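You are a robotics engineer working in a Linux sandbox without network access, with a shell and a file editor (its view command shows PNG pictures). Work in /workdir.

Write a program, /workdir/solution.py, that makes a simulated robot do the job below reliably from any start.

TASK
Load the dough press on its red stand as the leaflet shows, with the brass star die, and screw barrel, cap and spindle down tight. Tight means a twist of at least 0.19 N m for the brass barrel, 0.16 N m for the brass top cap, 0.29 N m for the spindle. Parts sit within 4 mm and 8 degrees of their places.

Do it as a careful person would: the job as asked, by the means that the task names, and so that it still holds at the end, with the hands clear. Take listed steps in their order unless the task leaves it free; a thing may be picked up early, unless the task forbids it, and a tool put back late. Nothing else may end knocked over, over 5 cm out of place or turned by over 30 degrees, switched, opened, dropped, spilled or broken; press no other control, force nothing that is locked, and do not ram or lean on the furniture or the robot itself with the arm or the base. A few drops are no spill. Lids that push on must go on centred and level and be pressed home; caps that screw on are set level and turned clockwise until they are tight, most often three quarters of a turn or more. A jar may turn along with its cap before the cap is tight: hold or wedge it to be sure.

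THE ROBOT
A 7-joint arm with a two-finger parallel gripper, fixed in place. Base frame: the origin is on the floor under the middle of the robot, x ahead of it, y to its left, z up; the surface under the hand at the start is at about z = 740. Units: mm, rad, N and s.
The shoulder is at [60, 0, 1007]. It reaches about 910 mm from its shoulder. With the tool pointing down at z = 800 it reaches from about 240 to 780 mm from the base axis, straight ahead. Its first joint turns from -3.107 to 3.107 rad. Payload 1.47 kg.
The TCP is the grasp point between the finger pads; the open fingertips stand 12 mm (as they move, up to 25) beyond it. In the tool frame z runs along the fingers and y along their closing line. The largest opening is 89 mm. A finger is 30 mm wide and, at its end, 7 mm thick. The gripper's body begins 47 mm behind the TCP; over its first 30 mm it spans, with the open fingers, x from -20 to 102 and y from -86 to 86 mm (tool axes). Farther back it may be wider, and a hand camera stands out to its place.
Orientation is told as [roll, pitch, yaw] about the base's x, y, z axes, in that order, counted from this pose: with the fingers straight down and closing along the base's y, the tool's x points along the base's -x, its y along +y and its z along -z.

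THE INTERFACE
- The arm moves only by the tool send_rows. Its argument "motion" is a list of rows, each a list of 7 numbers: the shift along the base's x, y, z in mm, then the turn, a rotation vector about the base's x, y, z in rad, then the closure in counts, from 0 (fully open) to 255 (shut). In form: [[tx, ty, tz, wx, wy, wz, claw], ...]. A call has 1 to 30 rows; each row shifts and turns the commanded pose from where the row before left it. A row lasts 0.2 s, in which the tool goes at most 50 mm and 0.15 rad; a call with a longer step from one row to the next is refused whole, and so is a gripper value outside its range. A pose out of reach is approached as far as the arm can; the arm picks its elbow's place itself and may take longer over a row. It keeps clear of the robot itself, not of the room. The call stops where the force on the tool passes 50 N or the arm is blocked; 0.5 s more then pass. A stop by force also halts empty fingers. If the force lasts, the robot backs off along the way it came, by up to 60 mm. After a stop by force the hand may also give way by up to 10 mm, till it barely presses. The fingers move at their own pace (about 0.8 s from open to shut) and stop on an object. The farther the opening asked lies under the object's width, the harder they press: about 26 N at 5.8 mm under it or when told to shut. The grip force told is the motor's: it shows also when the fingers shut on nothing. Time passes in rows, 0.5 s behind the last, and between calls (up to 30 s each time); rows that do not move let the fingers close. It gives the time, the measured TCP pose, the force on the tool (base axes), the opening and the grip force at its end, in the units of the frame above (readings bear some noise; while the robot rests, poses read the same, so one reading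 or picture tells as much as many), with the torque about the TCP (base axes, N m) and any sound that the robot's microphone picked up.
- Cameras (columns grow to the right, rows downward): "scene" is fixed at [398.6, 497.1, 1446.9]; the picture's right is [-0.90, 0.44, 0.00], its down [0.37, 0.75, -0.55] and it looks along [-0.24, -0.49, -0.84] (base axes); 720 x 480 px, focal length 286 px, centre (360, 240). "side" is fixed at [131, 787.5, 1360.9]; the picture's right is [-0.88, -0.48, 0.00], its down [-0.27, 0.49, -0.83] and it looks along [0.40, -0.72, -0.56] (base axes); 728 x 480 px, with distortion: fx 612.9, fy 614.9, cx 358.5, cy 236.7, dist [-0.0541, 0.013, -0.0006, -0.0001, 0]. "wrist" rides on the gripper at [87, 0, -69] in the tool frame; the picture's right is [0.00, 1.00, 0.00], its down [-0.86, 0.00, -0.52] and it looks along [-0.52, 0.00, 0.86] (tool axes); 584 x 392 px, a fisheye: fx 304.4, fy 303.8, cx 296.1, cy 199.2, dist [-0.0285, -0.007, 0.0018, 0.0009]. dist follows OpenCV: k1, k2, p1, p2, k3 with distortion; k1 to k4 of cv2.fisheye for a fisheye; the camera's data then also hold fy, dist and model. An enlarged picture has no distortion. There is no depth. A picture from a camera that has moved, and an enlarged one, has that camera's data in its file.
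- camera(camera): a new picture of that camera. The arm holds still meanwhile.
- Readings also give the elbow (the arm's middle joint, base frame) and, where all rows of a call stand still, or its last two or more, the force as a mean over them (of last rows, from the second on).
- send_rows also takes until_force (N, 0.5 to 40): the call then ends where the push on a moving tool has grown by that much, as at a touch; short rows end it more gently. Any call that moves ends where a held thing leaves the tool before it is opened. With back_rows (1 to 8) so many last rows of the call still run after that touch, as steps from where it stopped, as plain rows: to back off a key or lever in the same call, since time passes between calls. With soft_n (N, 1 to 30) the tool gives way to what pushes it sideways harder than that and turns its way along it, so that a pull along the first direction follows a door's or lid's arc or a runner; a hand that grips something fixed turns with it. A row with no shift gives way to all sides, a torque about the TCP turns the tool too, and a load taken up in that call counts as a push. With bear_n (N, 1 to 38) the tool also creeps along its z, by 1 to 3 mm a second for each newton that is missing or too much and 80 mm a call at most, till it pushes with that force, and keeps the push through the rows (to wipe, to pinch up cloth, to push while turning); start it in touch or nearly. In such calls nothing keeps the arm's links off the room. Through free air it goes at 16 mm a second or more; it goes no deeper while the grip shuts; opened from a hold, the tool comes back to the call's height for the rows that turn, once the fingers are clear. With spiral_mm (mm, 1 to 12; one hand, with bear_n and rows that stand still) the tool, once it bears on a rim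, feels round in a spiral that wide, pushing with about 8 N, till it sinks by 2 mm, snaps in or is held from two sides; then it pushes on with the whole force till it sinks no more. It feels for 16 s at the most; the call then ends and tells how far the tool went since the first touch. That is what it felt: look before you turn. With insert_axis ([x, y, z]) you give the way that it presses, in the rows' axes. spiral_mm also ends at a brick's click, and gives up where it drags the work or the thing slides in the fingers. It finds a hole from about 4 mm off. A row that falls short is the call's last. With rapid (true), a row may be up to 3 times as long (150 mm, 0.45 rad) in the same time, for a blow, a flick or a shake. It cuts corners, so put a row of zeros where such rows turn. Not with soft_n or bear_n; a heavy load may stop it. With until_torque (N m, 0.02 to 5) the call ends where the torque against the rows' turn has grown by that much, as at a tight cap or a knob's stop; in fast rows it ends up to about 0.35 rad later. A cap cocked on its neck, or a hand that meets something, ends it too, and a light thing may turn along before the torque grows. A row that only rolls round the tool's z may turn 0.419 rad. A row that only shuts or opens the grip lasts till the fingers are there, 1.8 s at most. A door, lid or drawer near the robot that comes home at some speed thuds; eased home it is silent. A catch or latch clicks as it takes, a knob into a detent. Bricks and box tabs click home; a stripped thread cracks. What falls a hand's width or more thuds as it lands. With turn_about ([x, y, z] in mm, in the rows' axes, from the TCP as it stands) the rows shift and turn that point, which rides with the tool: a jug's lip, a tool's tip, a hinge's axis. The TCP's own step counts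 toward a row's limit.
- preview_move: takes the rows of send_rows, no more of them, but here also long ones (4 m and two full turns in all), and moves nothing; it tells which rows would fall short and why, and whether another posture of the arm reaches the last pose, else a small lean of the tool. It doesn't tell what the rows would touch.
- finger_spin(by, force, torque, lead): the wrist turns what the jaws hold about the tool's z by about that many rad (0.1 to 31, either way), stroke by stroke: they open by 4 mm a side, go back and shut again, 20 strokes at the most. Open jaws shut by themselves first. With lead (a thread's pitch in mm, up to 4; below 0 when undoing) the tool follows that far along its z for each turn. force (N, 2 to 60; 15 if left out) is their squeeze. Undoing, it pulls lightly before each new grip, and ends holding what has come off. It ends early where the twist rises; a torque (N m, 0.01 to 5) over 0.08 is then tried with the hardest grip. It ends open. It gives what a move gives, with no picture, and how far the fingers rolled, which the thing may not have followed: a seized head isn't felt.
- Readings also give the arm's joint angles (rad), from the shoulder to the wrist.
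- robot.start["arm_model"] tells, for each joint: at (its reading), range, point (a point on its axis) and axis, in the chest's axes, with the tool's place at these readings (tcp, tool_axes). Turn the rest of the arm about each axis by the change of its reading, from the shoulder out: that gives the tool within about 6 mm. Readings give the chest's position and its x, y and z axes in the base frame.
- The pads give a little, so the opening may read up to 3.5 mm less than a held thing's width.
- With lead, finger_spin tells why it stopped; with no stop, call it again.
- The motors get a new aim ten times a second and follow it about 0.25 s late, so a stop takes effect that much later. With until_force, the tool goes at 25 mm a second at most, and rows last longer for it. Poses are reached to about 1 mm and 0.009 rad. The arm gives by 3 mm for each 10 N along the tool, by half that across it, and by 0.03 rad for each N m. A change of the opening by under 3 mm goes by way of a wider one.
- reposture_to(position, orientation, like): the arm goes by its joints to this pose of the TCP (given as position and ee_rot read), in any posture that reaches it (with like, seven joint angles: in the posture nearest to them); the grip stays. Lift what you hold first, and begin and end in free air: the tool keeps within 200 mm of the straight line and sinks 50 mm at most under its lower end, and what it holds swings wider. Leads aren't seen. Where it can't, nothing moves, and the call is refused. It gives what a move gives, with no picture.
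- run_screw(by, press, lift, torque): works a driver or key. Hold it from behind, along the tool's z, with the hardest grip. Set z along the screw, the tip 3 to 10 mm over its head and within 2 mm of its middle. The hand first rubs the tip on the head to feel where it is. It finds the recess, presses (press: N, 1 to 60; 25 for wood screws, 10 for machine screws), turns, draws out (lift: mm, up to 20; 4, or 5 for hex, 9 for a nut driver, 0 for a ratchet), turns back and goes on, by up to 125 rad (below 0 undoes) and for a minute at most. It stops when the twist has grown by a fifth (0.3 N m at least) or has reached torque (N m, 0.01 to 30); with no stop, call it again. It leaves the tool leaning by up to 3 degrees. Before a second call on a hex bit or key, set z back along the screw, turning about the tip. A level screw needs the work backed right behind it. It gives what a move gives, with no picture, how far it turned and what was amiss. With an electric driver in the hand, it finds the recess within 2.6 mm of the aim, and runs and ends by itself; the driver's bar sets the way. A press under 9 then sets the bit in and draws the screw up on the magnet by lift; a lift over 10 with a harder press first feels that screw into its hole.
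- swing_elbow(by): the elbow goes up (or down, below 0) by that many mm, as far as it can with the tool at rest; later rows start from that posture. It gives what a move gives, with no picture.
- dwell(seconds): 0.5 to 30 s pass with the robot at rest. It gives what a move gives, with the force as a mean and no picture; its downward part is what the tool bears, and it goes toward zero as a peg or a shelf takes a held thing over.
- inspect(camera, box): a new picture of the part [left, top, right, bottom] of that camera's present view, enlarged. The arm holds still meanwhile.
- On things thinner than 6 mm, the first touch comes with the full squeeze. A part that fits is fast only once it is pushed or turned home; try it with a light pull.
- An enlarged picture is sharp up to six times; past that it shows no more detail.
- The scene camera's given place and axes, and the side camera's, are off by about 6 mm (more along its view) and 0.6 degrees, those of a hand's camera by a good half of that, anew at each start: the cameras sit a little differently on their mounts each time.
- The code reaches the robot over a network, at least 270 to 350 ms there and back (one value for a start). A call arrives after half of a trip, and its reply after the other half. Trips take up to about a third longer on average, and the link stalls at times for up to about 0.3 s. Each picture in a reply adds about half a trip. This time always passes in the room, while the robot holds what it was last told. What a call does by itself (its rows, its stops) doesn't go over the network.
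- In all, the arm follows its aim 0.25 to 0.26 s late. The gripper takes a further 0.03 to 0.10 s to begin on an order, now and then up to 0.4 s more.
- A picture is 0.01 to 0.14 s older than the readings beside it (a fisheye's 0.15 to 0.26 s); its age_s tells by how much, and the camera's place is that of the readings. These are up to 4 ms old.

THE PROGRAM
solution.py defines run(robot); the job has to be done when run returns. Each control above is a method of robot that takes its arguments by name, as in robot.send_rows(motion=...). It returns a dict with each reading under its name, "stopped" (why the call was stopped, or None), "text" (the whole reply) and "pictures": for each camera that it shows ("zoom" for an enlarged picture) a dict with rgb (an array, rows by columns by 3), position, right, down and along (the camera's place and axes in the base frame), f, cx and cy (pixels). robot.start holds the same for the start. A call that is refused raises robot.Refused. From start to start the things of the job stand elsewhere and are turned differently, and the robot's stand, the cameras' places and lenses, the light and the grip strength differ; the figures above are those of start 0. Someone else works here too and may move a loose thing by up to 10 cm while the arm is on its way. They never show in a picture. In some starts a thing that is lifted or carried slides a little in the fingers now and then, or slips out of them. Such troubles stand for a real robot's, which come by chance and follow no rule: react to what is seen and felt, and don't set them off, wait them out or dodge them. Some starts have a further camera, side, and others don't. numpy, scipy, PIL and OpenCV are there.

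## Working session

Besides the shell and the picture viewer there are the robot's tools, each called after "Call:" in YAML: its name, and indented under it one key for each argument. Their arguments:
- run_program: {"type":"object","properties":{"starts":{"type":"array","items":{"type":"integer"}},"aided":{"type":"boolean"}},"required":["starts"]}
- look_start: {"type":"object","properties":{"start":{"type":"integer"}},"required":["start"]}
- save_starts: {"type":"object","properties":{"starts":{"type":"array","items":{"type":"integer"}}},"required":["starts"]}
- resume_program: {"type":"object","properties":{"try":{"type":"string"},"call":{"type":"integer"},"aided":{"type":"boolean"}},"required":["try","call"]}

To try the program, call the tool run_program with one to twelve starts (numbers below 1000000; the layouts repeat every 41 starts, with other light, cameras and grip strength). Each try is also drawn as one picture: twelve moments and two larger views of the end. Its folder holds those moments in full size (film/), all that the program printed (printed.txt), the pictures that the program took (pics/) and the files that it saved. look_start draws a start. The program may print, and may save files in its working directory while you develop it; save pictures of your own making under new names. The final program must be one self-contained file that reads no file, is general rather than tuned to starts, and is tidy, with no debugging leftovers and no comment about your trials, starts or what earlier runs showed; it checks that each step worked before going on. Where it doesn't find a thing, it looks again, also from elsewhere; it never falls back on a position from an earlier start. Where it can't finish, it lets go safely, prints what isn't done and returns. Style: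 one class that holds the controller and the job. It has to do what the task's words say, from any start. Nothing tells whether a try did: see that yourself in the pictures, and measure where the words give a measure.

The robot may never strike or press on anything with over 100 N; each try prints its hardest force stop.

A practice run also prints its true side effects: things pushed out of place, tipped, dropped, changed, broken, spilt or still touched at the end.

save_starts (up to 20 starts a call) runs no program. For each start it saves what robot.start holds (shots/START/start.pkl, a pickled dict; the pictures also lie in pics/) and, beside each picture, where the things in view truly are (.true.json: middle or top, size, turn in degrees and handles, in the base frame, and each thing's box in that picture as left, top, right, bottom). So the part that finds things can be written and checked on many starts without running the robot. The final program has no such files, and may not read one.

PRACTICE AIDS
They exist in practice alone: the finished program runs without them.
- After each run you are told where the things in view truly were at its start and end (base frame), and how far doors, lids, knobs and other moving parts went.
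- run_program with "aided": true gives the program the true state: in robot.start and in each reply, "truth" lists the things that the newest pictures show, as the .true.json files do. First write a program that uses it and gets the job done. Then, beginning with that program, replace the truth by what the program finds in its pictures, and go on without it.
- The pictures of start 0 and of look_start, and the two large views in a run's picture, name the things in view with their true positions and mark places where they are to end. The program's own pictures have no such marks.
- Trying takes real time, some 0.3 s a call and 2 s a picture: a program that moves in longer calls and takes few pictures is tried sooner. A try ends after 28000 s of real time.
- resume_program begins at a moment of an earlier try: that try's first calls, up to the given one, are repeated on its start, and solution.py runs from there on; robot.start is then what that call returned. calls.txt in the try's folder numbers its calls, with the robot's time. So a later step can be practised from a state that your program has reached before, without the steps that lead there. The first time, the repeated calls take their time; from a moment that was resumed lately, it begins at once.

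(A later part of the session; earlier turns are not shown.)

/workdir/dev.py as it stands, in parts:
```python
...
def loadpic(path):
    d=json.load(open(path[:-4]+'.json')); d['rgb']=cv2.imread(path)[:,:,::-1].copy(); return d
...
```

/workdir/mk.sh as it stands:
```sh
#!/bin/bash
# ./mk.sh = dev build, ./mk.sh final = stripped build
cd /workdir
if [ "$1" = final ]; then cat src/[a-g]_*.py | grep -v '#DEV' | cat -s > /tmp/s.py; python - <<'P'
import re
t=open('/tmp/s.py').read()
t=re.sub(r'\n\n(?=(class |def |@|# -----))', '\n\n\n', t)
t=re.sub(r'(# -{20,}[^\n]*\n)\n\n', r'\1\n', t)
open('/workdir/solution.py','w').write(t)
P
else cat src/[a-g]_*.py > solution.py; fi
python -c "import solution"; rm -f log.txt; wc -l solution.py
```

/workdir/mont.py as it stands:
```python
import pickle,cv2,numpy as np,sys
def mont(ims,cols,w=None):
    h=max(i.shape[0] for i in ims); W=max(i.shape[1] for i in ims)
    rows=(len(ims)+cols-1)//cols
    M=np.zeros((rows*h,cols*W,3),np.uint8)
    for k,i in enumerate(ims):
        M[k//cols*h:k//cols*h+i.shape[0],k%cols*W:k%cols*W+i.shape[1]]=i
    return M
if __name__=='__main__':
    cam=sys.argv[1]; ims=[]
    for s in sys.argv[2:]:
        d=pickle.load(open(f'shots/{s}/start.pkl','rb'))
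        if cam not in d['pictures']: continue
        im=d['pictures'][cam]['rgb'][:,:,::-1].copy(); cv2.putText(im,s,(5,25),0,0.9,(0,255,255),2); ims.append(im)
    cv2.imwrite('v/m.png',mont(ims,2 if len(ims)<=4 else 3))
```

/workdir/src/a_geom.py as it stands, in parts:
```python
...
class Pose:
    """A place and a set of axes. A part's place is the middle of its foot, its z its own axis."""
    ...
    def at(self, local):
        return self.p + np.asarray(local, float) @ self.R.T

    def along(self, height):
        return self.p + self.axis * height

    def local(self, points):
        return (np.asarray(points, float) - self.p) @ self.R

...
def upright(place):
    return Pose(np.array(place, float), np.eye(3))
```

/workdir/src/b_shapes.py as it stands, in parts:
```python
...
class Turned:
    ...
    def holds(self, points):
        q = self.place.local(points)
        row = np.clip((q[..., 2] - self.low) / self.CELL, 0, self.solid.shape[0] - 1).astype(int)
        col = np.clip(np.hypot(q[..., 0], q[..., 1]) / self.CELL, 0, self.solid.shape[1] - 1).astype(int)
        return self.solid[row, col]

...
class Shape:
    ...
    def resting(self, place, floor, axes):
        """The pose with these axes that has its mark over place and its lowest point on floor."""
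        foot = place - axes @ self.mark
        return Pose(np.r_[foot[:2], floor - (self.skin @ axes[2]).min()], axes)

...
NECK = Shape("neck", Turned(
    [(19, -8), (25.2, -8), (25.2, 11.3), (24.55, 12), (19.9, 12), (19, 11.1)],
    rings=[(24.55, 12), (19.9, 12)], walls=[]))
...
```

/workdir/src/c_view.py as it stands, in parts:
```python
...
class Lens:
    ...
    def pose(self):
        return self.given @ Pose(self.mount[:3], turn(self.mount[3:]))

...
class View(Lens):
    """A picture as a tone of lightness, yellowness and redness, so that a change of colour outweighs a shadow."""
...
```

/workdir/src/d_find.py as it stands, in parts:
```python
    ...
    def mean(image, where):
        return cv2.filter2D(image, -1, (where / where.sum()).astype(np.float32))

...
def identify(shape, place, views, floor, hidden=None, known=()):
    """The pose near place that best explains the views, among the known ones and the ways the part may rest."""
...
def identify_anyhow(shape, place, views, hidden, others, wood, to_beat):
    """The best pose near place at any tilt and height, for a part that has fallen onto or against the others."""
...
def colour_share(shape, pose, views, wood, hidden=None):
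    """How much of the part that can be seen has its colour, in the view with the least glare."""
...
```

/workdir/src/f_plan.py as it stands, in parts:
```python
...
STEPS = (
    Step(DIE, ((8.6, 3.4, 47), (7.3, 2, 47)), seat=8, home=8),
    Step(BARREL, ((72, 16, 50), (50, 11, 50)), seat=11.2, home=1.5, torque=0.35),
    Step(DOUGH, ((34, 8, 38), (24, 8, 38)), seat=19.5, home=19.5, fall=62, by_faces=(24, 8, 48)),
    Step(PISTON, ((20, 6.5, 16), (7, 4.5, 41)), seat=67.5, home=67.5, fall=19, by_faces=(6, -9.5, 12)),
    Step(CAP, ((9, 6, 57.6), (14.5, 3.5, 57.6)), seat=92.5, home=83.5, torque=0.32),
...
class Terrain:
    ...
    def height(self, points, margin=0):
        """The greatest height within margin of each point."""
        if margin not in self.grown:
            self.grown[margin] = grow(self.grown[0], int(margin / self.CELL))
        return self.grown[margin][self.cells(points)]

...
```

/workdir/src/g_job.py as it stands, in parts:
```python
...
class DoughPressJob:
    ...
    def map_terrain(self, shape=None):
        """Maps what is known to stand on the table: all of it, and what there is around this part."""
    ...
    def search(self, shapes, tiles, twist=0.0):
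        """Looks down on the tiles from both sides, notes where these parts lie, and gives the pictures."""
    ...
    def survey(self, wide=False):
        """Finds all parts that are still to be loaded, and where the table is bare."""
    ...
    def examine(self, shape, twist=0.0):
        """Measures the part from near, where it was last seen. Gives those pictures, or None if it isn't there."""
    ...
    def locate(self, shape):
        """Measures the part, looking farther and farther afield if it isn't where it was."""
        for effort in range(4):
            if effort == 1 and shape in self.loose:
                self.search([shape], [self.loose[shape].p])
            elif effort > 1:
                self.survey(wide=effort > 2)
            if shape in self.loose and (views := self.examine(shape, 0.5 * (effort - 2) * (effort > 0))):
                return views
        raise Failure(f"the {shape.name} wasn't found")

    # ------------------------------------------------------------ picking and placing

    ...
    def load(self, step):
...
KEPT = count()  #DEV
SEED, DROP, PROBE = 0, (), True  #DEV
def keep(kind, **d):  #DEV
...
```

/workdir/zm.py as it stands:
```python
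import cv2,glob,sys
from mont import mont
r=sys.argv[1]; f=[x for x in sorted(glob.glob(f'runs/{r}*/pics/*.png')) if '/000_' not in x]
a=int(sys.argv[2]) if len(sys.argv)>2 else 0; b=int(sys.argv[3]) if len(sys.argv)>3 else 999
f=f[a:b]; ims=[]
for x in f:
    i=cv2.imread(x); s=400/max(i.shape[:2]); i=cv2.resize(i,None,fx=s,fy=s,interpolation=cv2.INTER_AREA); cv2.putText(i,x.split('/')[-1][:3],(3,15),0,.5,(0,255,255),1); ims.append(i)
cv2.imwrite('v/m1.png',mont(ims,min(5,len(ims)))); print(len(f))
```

```bash
cd /workdir; sed -i 's#s=400/#s=int(sys.argv[4] if len(sys.argv)>4 else 400)/#; s#min(5,len(ims))#min(2000//int(sys.argv[4] if len(sys.argv)>4 else 400),len(ims))#' zm.py; python zm.py 029_start6 84 144 160
```

```text
60
```

View /workdir/v/m1.png

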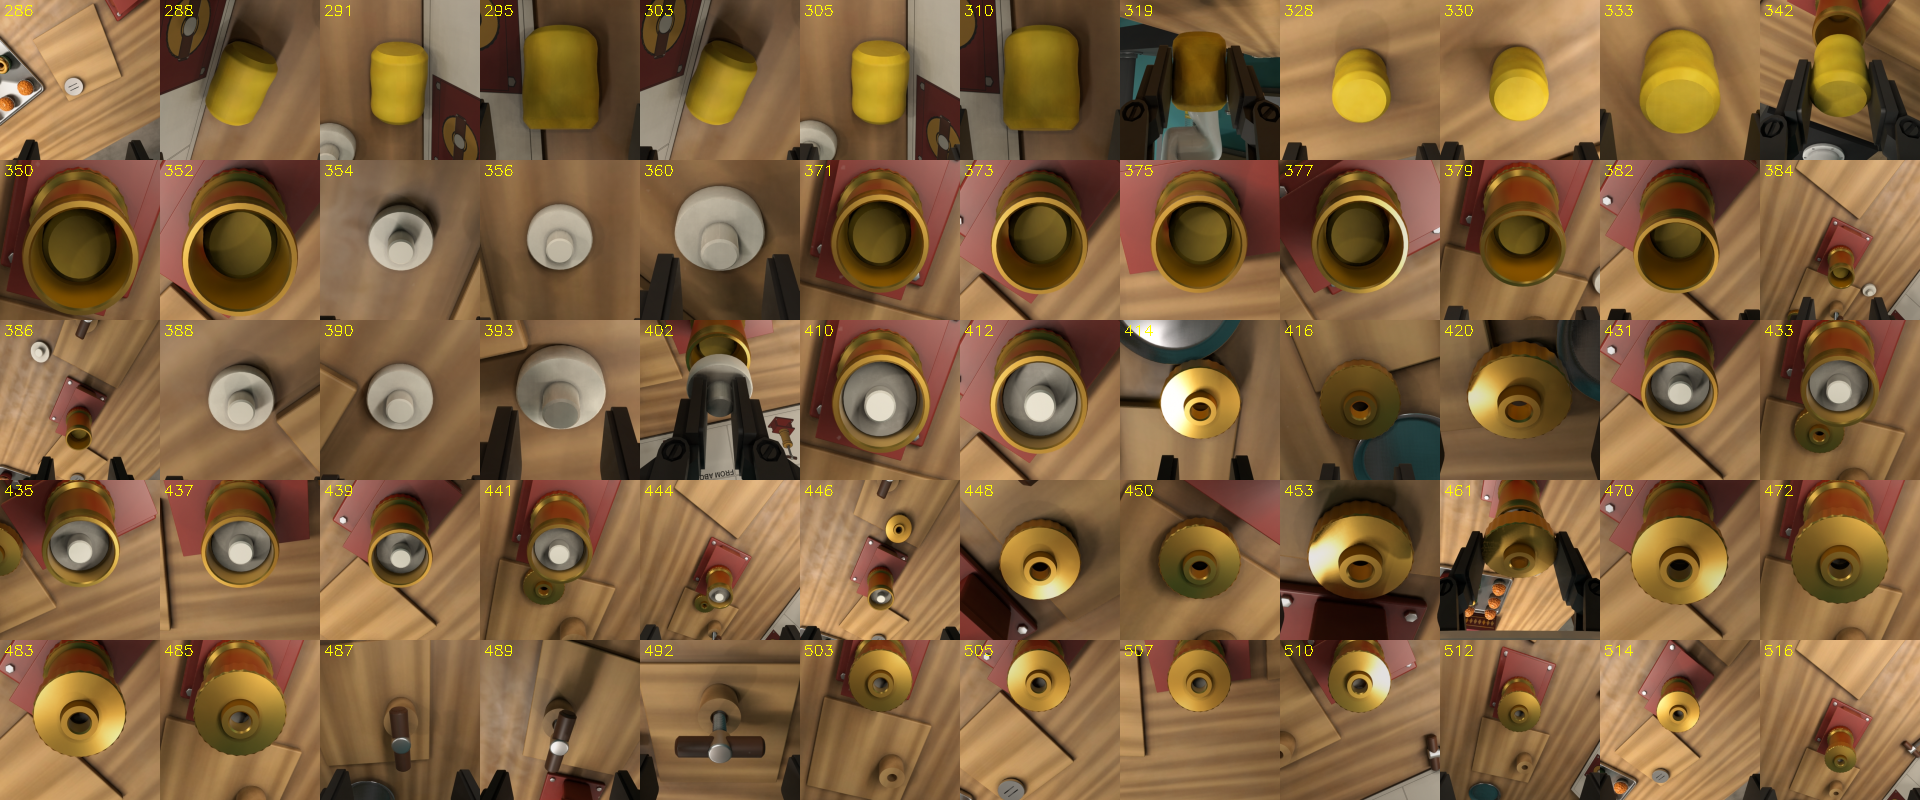

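```bash
cd /workdir; cat > t9.py <<'P'
from dev import *
class R: 
    start=pickle.load(open('/workdir/shots/7/start.pkl','rb'))
r='runs/029_start6'
d=pickle.load(open(f'{r}/table_000.pkl','rb')); stand=Pose(*d['stand'])
for k,ff in ((3,(379,382)),(2,(379,382)),(4,(439,441)),(4,(431,433)),(4,(435,437)),(5,(512,514)),(5,(503,505))):
        views=[View(loadpic(f'{r}/pics/{f}_zoom.png'),d['mount']) for f in ff]
        job=DoughPressJob(R); job.stand=stand; shape=STEPS[k].shape
        for st in STEPS[:k]: job.loaded[st.shape]=upright(job.stand.along(st.home))
        job.map_terrain(shape); hidden=job.around.hides
        place=shape.resting(stand.p, job.around.height(stand.p,26)-12,np.eye(3)).at(shape.mark)
        others=[(NECK,job.stand),*job.loaded.items()]
        f0=identify(shape,place,views,job.around.height(stand.p,26)-21,hidden)
        fit=identify_anyhow(shape,place,views,hidden,others,d['wood'],f0)
        pen=np.mean(np.any([b.holds(p.local(fit.pose.at(shape.skin))) for s,p in others for b in s.bodies],axis=0))
        print(r[-7:],shape.name,ff,(fit.pose.p-stand.p).round(),f't{np.degrees(fit.pose.tilt):.0f} sup {f0.support:.2f} {fit.support:.2f} col {colour_share(shape,fit.pose,views,d["wood"],hidden):.2f} pen {pen:.2f}')
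P
python t9.py
```

```text
_start6 white piston (379, 382) [-11. -18. 115.] t70 sup 0.72 0.26 col 0.01 pen 0.00
_start6 dough roll (379, 382) [  5. -13.  93.] t90 sup 0.41 0.41 col 0.38 pen 0.02
_start6 brass top cap (439, 441) [-1. -1. 98.] t156 sup 0.38 0.38 col 0.39 pen 0.29
_start6 brass top cap (431, 433) [-1. -1. 99.] t155 sup 0.42 0.42 col 0.40 pen 0.28
_start6 brass top cap (435, 437) [  1.  -1. 102.] t151 sup 0.41 0.41 col 0.28 pen 0.22
_start6 spindle (512, 514) [-13.  14. 283.] t166 sup 0.22 0.31 col 0.00 pen 0.00
_start6 spindle (503, 505) [-21. -61. 107.] t56 sup 0.25 0.26 col 0.03 pen 0.00
```

```bash
cd /workdir; python - <<'P'
def sub(path, a, b):
    t=open(path).read(); assert t.count(a)==1,(path,a,t.count(a)); open(path,'w').write(t.replace(a,b))
g='src/g_job.py'
sub(g,'''        """Measures the part, looking farther and farther afield if it isn't where it was."""
        for effort in range(4):
            if effort == 1 and shape in self.loose:
                self.search([shape], [self.loose[shape].p])
            elif effort > 1:
                self.survey(wide=effort > 2)
            if shape in self.loose and (views := self.examine(shape, 0.5 * (effort - 2) * (effort > 0))):
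                return views
''','''        """Measures the part, looking farther and farther afield if it isn't where it was."""
        for where, twist in (("there", 0.0), ("nearby", -0.5), ("table", 0.0), ("press", 0.3), ("afar", 0.5)):
            if where == "nearby" and shape in self.loose:
                self.search([shape], [self.loose[shape].p])
            elif where == "press":
                self.loose[shape] = shape.resting(self.stand.p, self.around.height(self.stand.p, 26) - 12, np.eye(3))
            elif where in ("table", "afar"):
                self.survey(wide=where == "afar")
            if shape in self.loose and (views := self.examine(shape, twist)):
                return views
''')
sub(g,'SEED, DROP, PROBE = 0, (), True','SEED, DROP, PROBE = 0, ("brass star die", "brass barrel", "dough roll", "white piston", "brass top cap", "spindle"), True')
P
./mk.sh
```

```text
1678 solution.py
```

Call:
run_program:
  starts: [5,8,11,12,15,16]
  aided: true

```text
start 5: the program ran to its end; ended at 1383 s after 385 calls; force stops 1, the hardest at 50 N; side effects: none; picture: runs/030_start5/film.png
truly, at the start (base frame, mm): brass star die middle [410.0, 157.0, 746.0], turned -172.0 degrees; dough roll middle [676.0, 63.0, 764.0], turned 58.0 degrees; white piston middle [336.0, 100.0, 753.0], turned -164.0 degrees; brass barrel middle [367.0, 305.0, 787.0], turned 67.0 degrees; brass top cap middle [568.0, -106.0, 759.0], turned -13.0 degrees; spindle middle [592.0, 50.0, 796.0], turned -92.0 degrees; spindle board middle [547.0, 51.0, 765.0], turned -92.0 degrees; steel saucer middle [619.0, -158.0, 746.0], turned 58.0 degrees; press leaflet middle [847.0, 128.0, 873.0], turned -84.0 degrees
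truly, at the end (base frame, mm): brass star die middle [538.0, 406.0, 756.0], turned -174.0 degrees; dough roll middle [521.0, 218.0, 772.0], turned 180.0 degrees; white piston middle [336.0, 100.0, 753.0], turned -164.0 degrees; brass barrel middle [520.0, 220.0, 851.0], turned 149.0 degrees; brass top cap middle [568.0, -106.0, 759.0], turned -13.0 degrees; spindle middle [588.0, 36.0, 796.0], turned -93.0 degrees; die board middle [545.0, 385.0, 745.0], turned -90.0 degrees; spindle board middle [544.0, 41.0, 765.0], turned -94.0 degrees; steel ribbon die middle [495.0, 427.0, 755.0], turned -90.0 degrees; press leaflet middle [850.0, 128.0, 873.0], turned -84.0 degrees; orange laddu middle [490.0, 540.0, 763.0], turned -176.0 degrees; cup of fried rings middle [563.0, 540.0, 760.0], turned -35.0 degrees; cup of fried coils middle [636.0, 540.0, 760.0], turned 106.0 degrees
Trying again: the brass star die slipped out.
Trying again: the brass barrel slipped out.
Trying again: the dough roll slipped out.
Trying again: the fingers can't get at the dough roll.
Trying again: the fingers can't get at the dough roll.
Trying again: the fingers can't get at the dough roll.
Trying again: the fingers can't get at the dough roll.
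Trying again: the fingers can't get at the dough roll.
Trying again: the fingers can't get at the dough roll.
Trying again: the fingers can't get at the dough roll.
Trying again: the fingers can't get at the dough roll.
Trying again: the fingers can't get at the dough roll.
Stopped, as the dough roll couldn't be loaded. Not done: dough roll, white piston, brass top cap, spindle.

start 8: the program ran to its end; ended at 1517 s after 509 calls; force stops 0; side effects: none; picture: runs/030_start8/film.png
truly, at the start (base frame, mm): brass star die middle [416.0, 322.0, 746.0], turned 160.0 degrees; dough roll middle [320.0, 244.0, 764.0], turned -109.0 degrees; white piston middle [666.0, 63.0, 760.0], turned 49.0 degrees; brass barrel middle [589.0, 522.0, 797.0], turned 111.0 degrees; brass top cap middle [487.0, -40.0, 760.0], turned 144.0 degrees; spindle middle [619.0, 141.0, 796.0], turned -92.0 degrees; steel ribbon die middle [473.0, 540.0, 755.0], turned -101.0 degrees; die board middle [514.0, 489.0, 745.0], turned -101.0 degrees; orange laddu middle [490.0, 640.0, 763.0], turned -176.0 degrees; cup of fried rings middle [563.0, 640.0, 760.0], turned -35.0 degrees; orange laddu middle [490.0, 713.0, 763.0], turned 137.0 degrees
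truly, at the end (base frame, mm): brass star die middle [520.0, 319.0, 816.0], turned 154.0 degrees; dough roll middle [520.0, 319.0, 846.0], turned -92.0 degrees; white piston middle [521.0, 320.0, 883.0], turned 88.0 degrees; brass barrel middle [520.0, 320.0, 851.0], turned -45.0 degrees; brass top cap middle [520.0, 320.0, 899.0], turned -176.0 degrees; spindle middle [520.0, 320.0, 942.0], turned -159.0 degrees; die board middle [514.0, 489.0, 745.0], turned -101.0 degrees; spindle board middle [574.0, 143.0, 765.0], turned -93.0 degrees; steel ribbon die middle [473.0, 540.0, 755.0], turned -101.0 degrees; press leaflet middle [851.0, 301.0, 873.0], turned -90.0 degrees
Trying again: the brass star die slipped out.
Trying again: the brass barrel slipped out.
Trying again: the dough roll slipped out.
Trying again: the white piston slipped out.
Trying again: the white piston slipped out.
Trying again: the brass top cap slipped out.
Trying again: the spindle slipped out.
The press is loaded and screwed tight.

start 11: the program ran to its end; ended at 1489 s after 520 calls; force stops 0; side effects: none; picture: runs/030_start11/film.png
truly, at the start (base frame, mm): brass star die middle [424.0, 318.0, 746.0], turned -171.0 degrees; dough roll middle [468.0, -57.0, 764.0], turned -46.0 degrees; white piston middle [652.0, 268.0, 753.0], turned 15.0 degrees; brass barrel middle [552.0, 506.0, 797.0], turned -176.0 degrees; brass top cap middle [717.0, 191.0, 752.0], turned -94.0 degrees; spindle middle [599.0, 102.0, 796.0], turned -96.0 degrees; steel ribbon die middle [484.0, 492.0, 755.0], turned -86.0 degrees
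truly, at the end (base frame, mm): brass star die middle [571.0, 270.0, 816.0], turned -154.0 degrees; dough roll middle [571.0, 270.0, 846.0], turned 1.0 degrees; white piston middle [570.0, 270.0, 883.0], turned 14.0 degrees; brass barrel middle [570.0, 270.0, 851.0], turned 75.0 degrees; brass top cap middle [570.0, 270.0, 899.0], turned 148.0 degrees; spindle middle [570.0, 270.0, 942.0], turned 20.0 degrees; spindle board middle [554.0, 107.0, 765.0], turned -96.0 degrees; die board middle [537.0, 454.0, 745.0], turned -86.0 degrees; steel ribbon die middle [485.0, 492.0, 755.0], turned -86.0 degrees
Trying again: the brass star die isn't where it was.
Trying again: the brass star die slipped out.
Trying again: the brass barrel slipped out.
Trying again: the dough roll slipped out.
Trying again: the white piston slipped out.
Trying again: the brass top cap slipped out.
Trying again: the spindle slipped out.
Trying again: the spindle didn't get tight.
The press is loaded and screwed tight.

start 12: the program ran to its end; ended at 2527 s after 834 calls; force stops 0; side effects: dp dough was dropped, not set down; dp cap was dropped, not set down; picture: runs/030_start12/film.png
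truly, at the start (base frame, mm): brass star die middle [471.0, 419.0, 751.0], turned -46.0 degrees; dough roll middle [400.0, -108.0, 764.0], turned -60.0 degrees; white piston middle [417.0, 1.0, 753.0], turned 85.0 degrees; brass barrel middle [723.0, 348.0, 787.0], turned -110.0 degrees; brass top cap middle [657.0, 220.0, 757.0], turned 53.0 degrees; spindle middle [640.0, 95.0, 796.0], turned -90.0 degrees; spindle board middle [595.0, 95.0, 765.0], turned -90.0 degrees; steel saucer middle [565.0, -75.0, 746.0], turned 90.0 degrees; press leaflet middle [838.0, 74.0, 873.0], turned -97.0 degrees
truly, at the end (base frame, mm): brass star die middle [570.0, 269.0, 816.0], turned -89.0 degrees; dough roll middle [569.0, 271.0, 846.0], turned -24.0 degrees; white piston middle [570.0, 270.0, 883.0], turned -167.0 degrees; brass barrel middle [570.0, 270.0, 851.0], turned 113.0 degrees; brass top cap middle [570.0, 270.0, 899.0], turned -60.0 degrees; spindle middle [570.0, 270.0, 942.0], turned 21.0 degrees; die board middle [576.0, 431.0, 745.0], turned -100.0 degrees; spindle board middle [595.0, 95.0, 765.0], turned -90.0 degrees; steel ribbon die middle [534.0, 481.0, 755.0], turned -100.0 degrees; press leaflet middle [844.0, 70.0, 873.0], turned -99.0 degrees
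Trying again: the brass star die slipped out.
Trying again: the brass barrel slipped out.
Trying again: the dough roll slipped out.
Trying again: the white piston slipped out.
Trying again: the fingers met something beside the white piston.
Trying again: the fingers met something beside the white piston.
Trying again: the brass top cap slipped out.
Trying again: the spindle slipped out.
The press is loaded and screwed tight.

start 15: the program ran to its end; ended at 1843 s after 617 calls; force stops 0; side effects: none; picture: runs/030_start15/film.png
truly, at the start (base frame, mm): brass star die middle [414.0, 162.0, 746.0], turned 26.0 degrees; dough roll middle [610.0, -140.0, 764.0], turned -140.0 degrees; white piston middle [697.0, 266.0, 753.0], turned 118.0 degrees; brass barrel middle [558.0, 492.0, 797.0], turned 66.0 degrees; brass top cap middle [435.0, 40.0, 752.0], turned -42.0 degrees; spindle middle [627.0, 89.0, 796.0], turned -89.0 degrees; steel saucer middle [515.0, -75.0, 746.0], turned 90.0 degrees; spindle board middle [582.0, 88.0, 765.0], turned -89.0 degrees; rice flour tin lid middle [300.0, -490.0, 1064.0], turned 90.0 degrees
truly, at the end (base frame, mm): brass star die middle [520.0, 271.0, 816.0], turned -55.0 degrees; dough roll middle [522.0, 270.0, 846.0], turned -72.0 degrees; white piston middle [520.0, 270.0, 883.0], turned -49.0 degrees; brass barrel middle [520.0, 270.0, 851.0], turned 38.0 degrees; brass top cap middle [520.0, 270.0, 899.0], turned -24.0 degrees; spindle middle [520.0, 270.0, 942.0], turned 22.0 degrees; spindle board middle [583.0, 88.0, 765.0], turned -89.0 degrees; die board middle [514.0, 466.0, 745.0], turned -90.0 degrees; steel ribbon die middle [464.0, 505.0, 755.0], turned -90.0 degrees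; press leaflet middle [851.0, 249.0, 873.0], turned -93.0 degrees
Trying again: the brass star die slipped out.
Trying again: the brass barrel slipped out.
Trying again: the dough roll isn't where it was.
Trying again: the dough roll slipped out.
Trying again: the white piston slipped out.
Trying again: the brass top cap slipped out.
Trying again: the spindle slipped out.
The press is loaded and screwed tight.

start 16: the program ran to its end; ended at 1734 s after 583 calls; force stops 0; side effects: dp cap was dropped, not set down; dp spindle was dropped, not set down; picture: runs/030_start16/film.png
truly, at the start (base frame, mm): brass star die middle [428.0, 309.0, 746.0], turned -101.0 degrees; dough roll middle [460.0, -113.0, 764.0], turned 18.0 degrees; white piston middle [568.0, 62.0, 763.0], turned 159.0 degrees; brass barrel middle [433.0, 458.0, 787.0], turned -114.0 degrees; brass top cap middle [449.0, 84.0, 752.0], turned 162.0 degrees; spindle middle [640.0, 145.0, 796.0], turned -90.0 degrees
truly, at the end (base frame, mm): brass star die middle [570.0, 320.0, 816.0], turned -101.0 degrees; dough roll middle [569.0, 320.0, 846.0], turned -23.0 degrees; white piston middle [570.0, 320.0, 883.0], turned 162.0 degrees; brass barrel middle [570.0, 320.0, 851.0], turned -83.0 degrees; brass top cap middle [570.0, 320.0, 899.0], turned -175.0 degrees; spindle middle [570.0, 320.0, 942.0], turned -4.0 degrees; spindle board middle [595.0, 145.0, 765.0], turned -90.0 degrees; die board middle [595.0, 485.0, 745.0], turned -90.0 degrees; steel ribbon die middle [545.0, 527.0, 755.0], turned -90.0 degrees; press leaflet middle [925.0, 247.0, 873.0], turned -93.0 degrees
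Trying again: the brass star die slipped out.
Trying again: the brass barrel slipped out.
Trying again: the dough roll slipped out.
Trying again: the white piston slipped out.
Trying again: the white piston isn't where it was.
Trying again: the brass top cap slipped out.
Trying again: the brass top cap slipped out.
Trying again: the spindle slipped out.
The press is loaded and screwed tight.
```

```bash
cd /workdir; ./lg.sh 030 5 | tail -22; ./lg.sh 030 11 | tail -14;  ./lg.sh 030 12 | tail -42
```

```text
=== /workdir/runs/030_start5
INJECT die 0.76 150.6
examine die [-0.0 -0.2 0.2 t30/31] sup 0.99 col 0.96
INJECT barrel 0.94 312.3
STOP stopped in row 13: the force on the tool passed its limit at 50 N (the readings are from after the stop) 316.1 [521.8, 219.7, 935.6] [0.4, -0.2, -0.3]
examine barrel [0.3 -0.3 -0.2 t94/94] sup 0.66 col 0.95
grasp hold 0.51 lean 0.19 open 64 via 1.63 crowd 1.0 risk 0.00 [462.17 0.78 -2.23]
set down barrel 1.63 lean 0.09 [427.73 0.58 1.91] [321.65 462.21 0. ]
examine barrel [-0.2 0.5 -1.1 t94/94] sup 0.71 col 1.00
grasp hold 0.00 lean 0.86 open 64 via None crowd 0.0 risk 0.03 [416.39 0.86 -2.43]
INJECT dough 0.95 675.0
examine dough [-0.4 0.2 -0.6 t90/90] sup 0.79 col 1.00
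grasp hold 1.30 lean 0.18 open 62 via 1.57 crowd 0.3 risk 1.06 [568.44 1.09 -2.74]
set down dough 1.57 lean 0.02 [454.21 0.65 0.52] [321.65 462.21 0. ]
examine dough [0.0 0.0 -0.6 t90/90] sup 0.83 col 1.00
grasp hold 0.00 lean 0.78 open 52 via None crowd 0.0 risk 0.00 [589.35 1.55 2.55]
examine dough [-1.6 5.2 111.4 t168/0] sup 0.50 col 0.61
MISHAP the fingers can't get at the dough 899.8
MISHAP the fingers can't get at the dough 955.7
MISHAP the fingers can't get at the dough 1010.8
on press dough [ 4.88 0.62 -6.23] tilt 4.4 sup 0.33 col 0.50 [3.5 2.8 67.2 t4/0]
grasp hold 0.19 lean 0.82 open 71.6 via 1.57 crowd 0.0 risk 0.21 [579.95 0.27 -1.4 ]
set down cap 1.57 lean 0.79 [560.77 1.53 -0.48] [345.9 385.73 0. ]
examine cap [-0.0 -0.3 -0.1 t90/90] sup 0.83 col 0.99
grasp hold 0.00 lean 1.05 open 71.6 via None crowd 0.0 risk 0.00 [375.8 1.02 -2.43]
INJECT spindle 0.97 1172.6
  yaws {'die': -153.0, 'dough roll': 3.0, 'piston': 16.0, 'barrel': 78.0, 'cap': 151.0, 'spindle': 62.0}
  wind 0.83 12 11 16 15 23 22 21 24 28 25 28 29 35 37 39 39 42 S0.39 22
TOP stopped in row 4: the held thing left the tool 1358.4 [569.0, 270.4, 1012.2] [5.7, 4.0, -0.5]
  wind 1.72 07 01 00 02 .01 .01 00 04 02 03 .02 04 00 .03 .02 01
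the spindle didn't get tight 1392.2
  yaws {'die': -154.0, 'dough roll': 2.0, 'piston': 15.0, 'barrel': 76.0, 'cap': 149.0, 'spindle': 31.0}
  wind -1.49 41 S0.33 37 39 42 S0.39
  yaws {'die': -154.0, 'dough roll': 1.0, 'piston': 14.0, 'barrel': 75.0, 'cap': 148.0, 'spindle': 20.0}
LOADED spindle 1485.8 cpu 240 wall 1656
INJECT piston 0.68 931.4
examine piston [-0.2 0.4 -0.0 t178/180] sup 0.82 col 0.96
grasp hold 1.11 lean 0.27 open 55 via 2.3 crowd 0.3 risk 0.29 [454.07 0.68 1.49]
met [-1.63 1.32 -1.49] [-0.8, -1.9, 0.1]
MISHAP the fingers met something beside the piston 1043.6
examine piston [0.0 0.6 0.2 t177/180] sup 0.89 col 0.96
grasp hold 1.11 lean 0.29 open 55 via 2.3 crowd 1.0 risk 2.23 [424.62 0.51 1.76]
met [-1.1 0.24 -2.37] [-0.7, 0.0, 0.5]
MISHAP the fingers met something beside the piston 1098.1
examine piston [0.0 0.7 0.1 t178/180] sup 0.91 col 0.96
grasp hold 1.11 lean 0.04 open 55 via 2.3 crowd 1.0 risk 3.58 [464.5 0.7 1.67]
held tied 0.76 24.8 slid 0.77 26.7 2.1 -> [0.02 0.13 5.49] 24.8 [0.3 0.4 -1.7 t107/107]
set down piston 2.3 lean 0.38 [489.79 1.12 -2.72] [359.96 374.6 0. ]
grasp hold 0.60 lean 0.76 open 55 via 1.57 crowd 0.0 risk 0.00 [354.91 0.64 2.19]
set down piston 1.57 lean 0.10 [393.18 0.52 -1.09] [359.96 374.6 0. ]
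grasp hold 0.79 lean 0.52 open 55 via 0 crowd 0.0 risk 0.00 [361.26 0.48 1.16]
set down piston 0 lean 1.04 [410.91 1.1 -2.63] [359.96 374.6 0. ]
set on short -2.0 [-209.49 105.13 -62.09] False [-0.5, -0.5, 4.5] 40.6
INJECT cap 0.68 1391.1
examine cap [-4.0 15.6 51.8 t90/115] sup 0.48 col 0.77
examine cap [-0.1 0.6 -0.1 t115/115] sup 0.89 col 0.99
grasp hold 0.19 lean 0.27 open 71.6 via 1.57 crowd 2.5 risk 0.00 [553.32 0.95 -0.03]
set down cap 1.57 lean 0.52 [508.96 1.2 -0.54] [357.96 376.6 0. ]
examine cap [-0.6 0.9 -0.1 t90/90] sup 0.87 col 1.00
grasp hold 0.00 lean 1.05 open 71.6 via None crowd 0.0 risk 0.00 [379.94 1.03 -2.43]
INJECT spindle 0.67 2032.5
  yaws {'die': -89.0, 'dough roll': -23.0, 'piston': -166.0, 'barrel': 114.0, 'cap': -59.0, 'spindle': 123.0}
  yaws {'die': -89.0, 'dough roll': -23.0, 'piston': -166.0, 'barrel': 114.0, 'cap': -59.0, 'spindle': 123.0}
examine spindle [-0.1 0.7 -1.3 t87/87] sup 0.62 col 0.64
grasp hold 0.60 lean 0.06 open 78 via 1.53 crowd 0.0 risk 0.03 [342.7 0.43 -0.34]
pregrasp [0.1 0.3 0.1 t87/87] 0.71 [-0.0 0.3 -0.3 t87/87] 0.60
set down spindle 1.53 lean 0.05 [412.37 0.61 2.28] [357.96 376.6 0. ]
examine spindle [0.1 -0.3 -0.5 t87/87] sup 0.58 col 0.58
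grasp hold 1.11 lean 1.00 open 78 via 0 crowd 0.0 risk 0.00 [364.03 0.92 -2.68]
pregrasp [-0.4 -0.8 0.0 t87/87] 0.82 [-0.2 -0.4 -0.6 t87/87] 0.69
held tied 0.83 4.3 slid 0.84 4.9 0.9 -> [ 0.08 -0.17 9.09] 4.3 [-0.7 -0.7 0.4 t4/5]
set down spindle 0 lean 0.45 [612.95 1.54 -0.68] [357.96 376.6 0. ]
  yaws {'die': -89.0, 'dough roll': -23.0, 'piston': -166.0, 'barrel': 114.0, 'cap': -59.0, 'spindle': 163.0}
on press spindle [ 0.14 0. 10.09] tilt 0.5 sup 0.80 col 0.69 [0.1 0.6 0.8 t0/0]
  wind 0.86 14 15 18 19 18 23 23 24 24 29 29 35 33 38 36 41 S0.35 41 S0.35 44 S0.41
  yaws {'die': -89.0, 'dough roll': -24.0, 'piston': -167.0, 'barrel': 113.0, 'cap': -60.0, 'spindle': 21.0}
LOADED spindle 2524.0 cpu 633 wall 2665
```

```bash
cd /workdir; for s in 8 11 12 15 16; do echo $s; python - <<P
import numpy as np
t=np.loadtxt('runs/030_start$s/trace.txt')
print(' '.join(f'{r[0]:.2f}:{r[3]:.2f}' for r in t[:-22])); print('  probe',' '.join(f'{r[0]:.2f}:{r[3]:.2f}' for r in t[-22:])); print('  F',t[:-22,4:7].mean(0).round(1),t[:-22,4:7].std(0).round(1),t[0,7:9],t[-23,7:9])
P
done
```

```text
8
0.95:0.14 1.00:0.14 1.05:0.16 1.10:0.19 1.14:0.23 1.19:0.22 1.24:0.20 1.29:0.27 1.34:0.24 1.38:0.30 1.43:0.28 1.49:0.28 1.53:0.32 1.58:0.37 1.63:0.37 1.68:0.37 1.72:0.41 1.77:0.41 1.82:0.46
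  probe 1.84:0.46 1.87:0.48 1.87:-0.10 1.84:-0.08 1.80:-0.13 1.78:-0.13 1.75:-0.11 1.72:-0.09 1.69:-0.11 1.66:-0.17 1.63:-0.10 1.60:-0.08 1.61:0.35 1.64:0.35 1.68:0.40 1.70:0.41 1.73:0.40 1.76:0.40 1.79:0.44 1.82:0.43 1.84:0.46 1.87:0.44
  F [-0.5 -2.2  0.1] [2.1 1.4 0.5] [64.  27.4] [64.3 27.2]
11
0.83:0.12 0.88:0.11 0.93:0.16 0.98:0.15 1.02:0.23 1.07:0.22 1.12:0.21 1.17:0.24 1.22:0.28 1.26:0.25 1.31:0.28 1.36:0.29 1.41:0.35 1.45:0.37 1.50:0.39 1.55:0.39 1.60:0.42 1.65:0.22 1.72:0.07 1.76:0.01 1.81:0.00 1.86:0.02 1.91:-0.01 1.96:-0.01 2.01:0.00 2.06:0.04 2.11:0.02 2.15:0.03 2.20:-0.02 2.25:0.04 2.30:0.00 2.35:-0.03 2.40:-0.02 2.44:0.01 -1.49:0.41 -1.44:0.37 -1.39:0.39 -1.34:0.42
  probe -1.31:0.47 -1.28:0.49 -1.30:-0.15 -1.33:-0.14 -1.35:-0.12 -1.39:-0.15 -1.41:-0.16 -1.45:-0.10 -1.47:-0.10 -1.50:-0.09 -1.53:-0.09 -1.56:-0.11 -1.55:0.30 -1.51:0.34 -1.49:0.40 -1.46:0.37 -1.44:0.36 -1.40:0.43 -1.37:0.46 -1.35:0.40 -1.32:0.43 -1.29:0.47
  F [0.8 0.8 0.9] [1.3 1.4 1.4] [63.9 21.7] [64.7 21.8]
12
0.86:0.14 0.91:0.15 0.95:0.18 1.00:0.19 1.05:0.18 1.10:0.23 1.15:0.23 1.20:0.24 1.25:0.24 1.30:0.29 1.35:0.29 1.40:0.35 1.45:0.33 1.49:0.38 1.54:0.36 1.59:0.41 1.64:0.41 1.69:0.44
  probe 1.71:0.43 1.74:0.43 1.73:-0.12 1.71:-0.11 1.67:-0.11 1.64:-0.09 1.62:-0.11 1.58:-0.12 1.56:-0.13 1.52:-0.12 1.50:-0.09 1.47:-0.09 1.48:0.33 1.51:0.39 1.54:0.39 1.57:0.37 1.60:0.37 1.63:0.36 1.66:0.43 1.69:0.44 1.72:0.42 1.74:0.48
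  F [-0.1 -0.5  0.5] [1.  1.1 1.1] [64.1 19.5] [64.3 19.6]
15
0.87:0.13 0.92:0.13 0.97:0.13 1.01:0.17 1.06:0.19 1.11:0.16 1.16:0.21 1.21:0.21 1.25:0.23 1.30:0.18 1.35:0.29 1.40:0.29 1.45:0.34 1.49:0.35 1.54:0.37 1.59:0.38 1.64:0.37 1.69:0.46
  probe 1.71:0.46 1.74:0.45 1.74:-0.12 1.71:-0.08 1.68:-0.06 1.65:-0.13 1.62:-0.09 1.59:-0.09 1.56:-0.09 1.53:-0.10 1.50:-0.12 1.47:-0.10 1.49:0.30 1.51:0.34 1.54:0.34 1.57:0.37 1.60:0.48 1.63:0.39 1.66:0.44 1.69:0.25 1.72:0.41 1.75:0.44
  F [ 1.   0.9 -0. ] [1.1 1.2 0.5] [64.  27.5] [64.  27.4]
16
1.42:0.12 1.47:0.12 1.51:0.13 1.56:0.15 1.61:0.15 1.66:0.18 1.71:0.17 1.75:0.20 1.80:0.18 1.85:0.18 1.90:0.20 1.94:0.19 1.99:0.21 2.04:0.21 2.09:0.24 2.14:0.23 2.18:0.46
  probe 2.20:0.67 2.23:0.84 2.22:0.08 2.20:-0.10 2.17:-0.08 2.14:-0.10 2.11:-0.08 2.08:-0.09 2.05:-0.05 2.02:-0.05 1.99:-0.07 1.96:-0.11 1.98:0.20 2.02:0.21 2.04:0.23 2.08:0.24 2.10:0.23 2.13:0.25 2.15:0.27 2.19:0.23 2.20:0.57 2.22:0.79
  F [ 0.2 -0.   0.1] [0.5 0.4 0.4] [64.  27.2] [64.  27.4]
```

```bash
cd /workdir; sed -n '14,21p;37,39p' runs/030_start16/trace.txt; echo; sed -n '15,20p' runs/030_start11/trace.txt; for s in 8 11 12 15 16; do echo == $s; grep -E "^thread|^TRUTH|^spin" runs/030_start$s/log.txt | sed "s/'brass star die.*'white piston'/P/; s/None, //g; s/brass //g" | cut -c1-230 | tail -7; done
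```

```text
2.04 -0.02 0.04 0.21 -0.20 0.40 -0.30 64.00 26.80 570.00 320.30 997.20
2.09 -0.01 0.01 0.24 -0.40 0.00 0.50 64.00 28.40 570.00 320.40 997.20
2.14 0.01 -0.01 0.23 1.20 -0.40 0.10 64.00 27.80 570.00 320.40 997.20
2.18 0.02 0.01 0.46 0.50 -0.30 -0.40 64.00 27.40 570.00 320.50 997.20
2.20 0.02 0.01 0.67 0.90 -0.40 -0.70 64.10 27.20 570.10 320.70 997.20
2.23 -0.03 0.00 0.84 0.90 -1.40 -0.40 64.10 27.50 570.00 320.50 997.10
2.22 -0.01 0.02 0.08 0.70 0.00 0.10 64.10 28.20 570.10 320.50 997.10
2.20 0.00 0.00 -0.10 -0.70 0.10 0.40 64.10 27.60 570.10 320.60 997.10
2.19 0.00 0.03 0.23 0.40 -0.20 -0.20 64.10 28.00 570.00 320.50 997.20
2.20 -0.01 0.00 0.57 0.30 0.10 0.80 64.10 27.20 570.00 320.60 997.20
2.22 0.04 -0.03 0.79 3.60 1.50 0.10 64.10 28.30 570.00 320.70 997.10

1.50 0.00 -0.01 0.39 2.40 3.50 -0.20 64.70 22.10 568.70 271.70 1001.00
1.55 -0.02 0.05 0.39 1.20 2.70 -0.20 64.70 21.70 568.70 271.70 1001.00
1.60 0.03 0.05 0.42 1.60 3.10 0.00 64.70 21.80 568.50 272.50 1000.90
1.65 0.08 -0.13 0.22 2.30 3.00 0.40 64.70 21.00 568.80 271.90 1001.90
1.72 0.06 -0.08 0.07 5.70 4.00 -0.50 14.50 21.30 569.00 270.40 1012.20
1.76 0.00 0.00 0.01 1.10 -1.00 1.90 0.00 17.30 567.70 269.30 1012.10
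== 8
spin 19.408 the twist at the wrist rose to the torque asked for 
spin 18.518 the twist at the wrist rose to the torque asked for 
TRUTH {P: ([521.0, 320.0, 883.0], 90.0), 'barrel': ([520.0, 320.0, 851.0], -43.0), 'top cap': ([520.0, 320.0, 898.0], -175.0), 'spindle': ([534.0, 300.0, 949.0], 40.0)}
TRUTH {P: ([521.0, 320.0, 883.0], 90.0), 'barrel': ([520.0, 320.0, 851.0], -43.0), 'top cap': ([520.0, 320.0, 898.0], -175.0), 'spindle': ([534.0, 300.0, 949.0], 40.0)}
thread 4.5 rise 0.0 [-3.66, -1.56, -0.02] [  1.13  -0.2  103.49] 2.492
thread 4.5 rise 0.1 [-2.7, -1.07, -3.87] [  0.79  -0.29 103.58] 2.492
TRUTH {P: ([521.0, 320.0, 883.0], 90.0), 'barrel': ([520.0, 320.0, 851.0], -43.0), 'top cap': ([520.0, 320.0, 898.0], -175.0), 'spindle': ([520.0, 320.0, 951.0], -18.0)}
== 11
spin 19.373 None 
spin 0.017 the twist at the wrist rose to the torque asked for 
spin 19.234 the twist at the wrist rose to the torque asked for 
TRUTH {P: ([570.0, 270.0, 883.0], 16.0), 'barrel': ([570.0, 270.0, 851.0], 78.0), 'top cap': ([570.0, 270.0, 898.0], 151.0), 'spindle': ([570.0, 270.0, 954.0], 62.0)}
TRUTH {P: ([570.0, 270.0, 883.0], 15.0), 'barrel': ([570.0, 270.0, 851.0], 76.0), 'top cap': ([570.0, 270.0, 899.0], 149.0), 'spindle': ([570.0, 270.0, 942.0], 31.0)}
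== 12
spin 19.652 the twist at the wrist rose to the torque asked for 
spin 18.71 the twist at the wrist rose to the torque asked for 
TRUTH {P: ([570.0, 270.0, 883.0], -166.0), 'barrel': ([570.0, 270.0, 851.0], 114.0), 'top cap': ([570.0, 270.0, 898.0], -59.0), 'spindle': ([434.0, 120.0, 748.0], 123.0)}
TRUTH {P: ([570.0, 270.0, 883.0], -166.0), 'barrel': ([570.0, 270.0, 851.0], 114.0), 'top cap': ([570.0, 270.0, 898.0], -59.0), 'spindle': ([434.0, 120.0, 748.0], 123.0)}
thread 4.5 rise 0.0 [-5.73, -2.85, -0.51] [ -0.01  -0.9  103.79] 2.337
thread 4.5 rise 0.0 [-4.39, -2.17, -4.29] [ -0.06  -1.08 103.79] 2.337
TRUTH {P: ([570.0, 270.0, 883.0], -166.0), 'barrel': ([570.0, 270.0, 851.0], 114.0), 'top cap': ([570.0, 270.0, 898.0], -59.0), 'spindle': ([570.0, 270.0, 951.0], 163.0)}
== 15
spin 19.408 the twist at the wrist rose to the torque asked for 
spin 19.059 the twist at the wrist rose to the torque asked for 
TRUTH {P: ([520.0, 270.0, 883.0], -48.0), 'barrel': ([520.0, 270.0, 851.0], 40.0), 'top cap': ([520.0, 270.0, 898.0], -22.0), 'spindle': ([536.0, 46.0, 758.0], 127.0)}
TRUTH {P: ([520.0, 270.0, 883.0], -48.0), 'barrel': ([520.0, 270.0, 851.0], 40.0), 'top cap': ([520.0, 270.0, 898.0], -22.0), 'spindle': ([536.0, 46.0, 758.0], 127.0)}
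thread 4.5 rise 0.0 [-2.61, 0.83, -0.65] [ -0.43   0.4  104.36] 2.395
thread 4.5 rise 0.0 [-0.95, 2.89, -4.15] [ -0.48   0.47 104.36] 2.393
TRUTH {P: ([520.0, 270.0, 883.0], -48.0), 'barrel': ([520.0, 270.0, 851.0], 40.0), 'top cap': ([520.0, 270.0, 898.0], -22.0), 'spindle': ([520.0, 270.0, 951.0], 162.0)}
== 16
spin 19.024 the twist at the wrist rose to the torque asked for 
spin 18.692 the twist at the wrist rose to the torque asked for 
TRUTH {P: ([570.0, 320.0, 883.0], 163.0), 'barrel': ([570.0, 320.0, 851.0], -83.0), 'top cap': ([570.0, 320.0, 898.0], -174.0), 'spindle': ([599.0, 153.0, 758.0], -57.0)}
TRUTH {P: ([570.0, 320.0, 883.0], 163.0), 'barrel': ([570.0, 320.0, 851.0], -83.0), 'top cap': ([570.0, 320.0, 898.0], -174.0), 'spindle': ([599.0, 153.0, 758.0], -57.0)}
thread 4.5 rise 0.0 [-1.26, -2.46, -0.69] [ -0.43  -0.09 104.04] 2.419
thread 4.5 rise 0.0 [-0.96, -2.44, -6.78] [ -0.48  -0.26 104.04] 2.421
TRUTH {P: ([570.0, 320.0, 883.0], 163.0), 'barrel': ([570.0, 320.0, 851.0], -83.0), 'top cap': ([570.0, 320.0, 898.0], -174.0), 'spindle': ([570.0, 320.0, 952.0], 162.0)}
```

```bash
cd /workdir; for s in 8 11 12 15 16; do head -1 runs/030_start$s/trace.txt; tail -1 runs/030_start$s/trace.txt; grep -E "^neck|on press spindle" runs/030_start$s/log.txt | cut -c1-120 | tail -3; done; python zm.py 030_start16 -6 999 330
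```

```text
0.95 -0.02 0.02 0.14 0.30 -0.10 0.40 64.00 27.40 522.00 319.50 996.70
1.87 -0.01 0.04 0.44 -4.20 -1.30 1.40 64.30 27.90 520.50 318.90 996.70
on press spindle [ 2.32  0.83 10.42] tilt 2.2 sup 0.25 col 0.12 [-12.2 21.4 2.7 t2/0]
on press spindle [-0.04 -0.15 10.18] tilt 0.5 sup 0.82 col 0.69 [-0.5 0.4 0.4 t1/0]
on press spindle [0.08 0.13 0.07] tilt 0.5 sup 0.82 col 0.61 [-0.4 0.6 -0.7 t0/0]
0.83 -0.03 0.01 0.12 -0.30 0.10 0.00 63.90 21.70 568.30 270.60 1001.10
-1.29 0.04 -0.01 0.47 -0.30 1.50 -0.60 64.30 22.20 569.90 269.90 989.80
on press spindle [-0.13  0.08 12.15] tilt 0.3 sup 0.87 col 0.63 [-0.2 -0.2 -0.0 t0/0]
on press spindle [0.12 0.24 0.43] tilt 0.3 sup 0.86 col 0.57 [0.0 -0.0 0.2 t0/0]
on press spindle [ 0.27 -0.    0.41] tilt 0.5 sup 0.85 col 0.59 [0.2 -0.3 0.2 t0/0]
0.86 0.02 -0.03 0.14 0.10 0.50 0.20 64.10 19.50 569.90 270.00 998.30
1.74 -0.02 0.01 0.48 3.40 1.60 0.40 64.30 19.90 569.70 270.30 998.40
on press spindle [-0.66  0.79 -1.03] tilt 1.9 sup 0.16 col 0.00 [135.3 151.4 192.7 t2/87]
on press spindle [ 0.14  0.   10.09] tilt 0.5 sup 0.80 col 0.69 [0.1 0.6 0.8 t0/0]
on press spindle [-0.34  0.78 -0.05] tilt 1.2 sup 0.85 col 0.60 [-0.4 1.4 -0.3 t1/0]
0.87 -0.01 0.02 0.13 0.00 -0.30 -0.10 64.00 27.50 518.90 270.90 999.00
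1.75 0.01 0.05 0.44 2.90 4.60 -0.20 64.00 27.00 519.30 271.80 999.00
on press spindle [-0.93  0.6   0.14] tilt 1.5 sup 0.14 col 0.00 [-16.8 224.6 184.3 t1/87]
on press spindle [0.15 0.03 9.89] tilt 0.5 sup 0.82 col 0.74 [0.2 0.1 1.1 t0/0]
on press spindle [0.04 0.72 0.11] tilt 1.0 sup 0.83 col 0.54 [0.1 0.8 0.3 t1/0]
1.42 0.03 0.00 0.12 0.00 0.60 0.40 64.00 27.20 569.90 320.30 997.20
2.22 0.04 -0.03 0.79 3.60 1.50 0.10 64.10 28.30 570.00 320.70 997.10
on press spindle [-1.81  1.04 -1.33] tilt 2.4 sup 0.19 col 0.00 [-30.8 168.2 182.5 t2/87]
on press spindle [ 0.06 -0.01  9.86] tilt 0.6 sup 0.84 col 0.73 [0.1 0.2 -0.3 t1/0]
on press spindle [ 0.11  0.26 -0.3 ] tilt 0.4 sup 0.82 col 0.64 [0.1 0.4 -0.4 t0/0]
6
```

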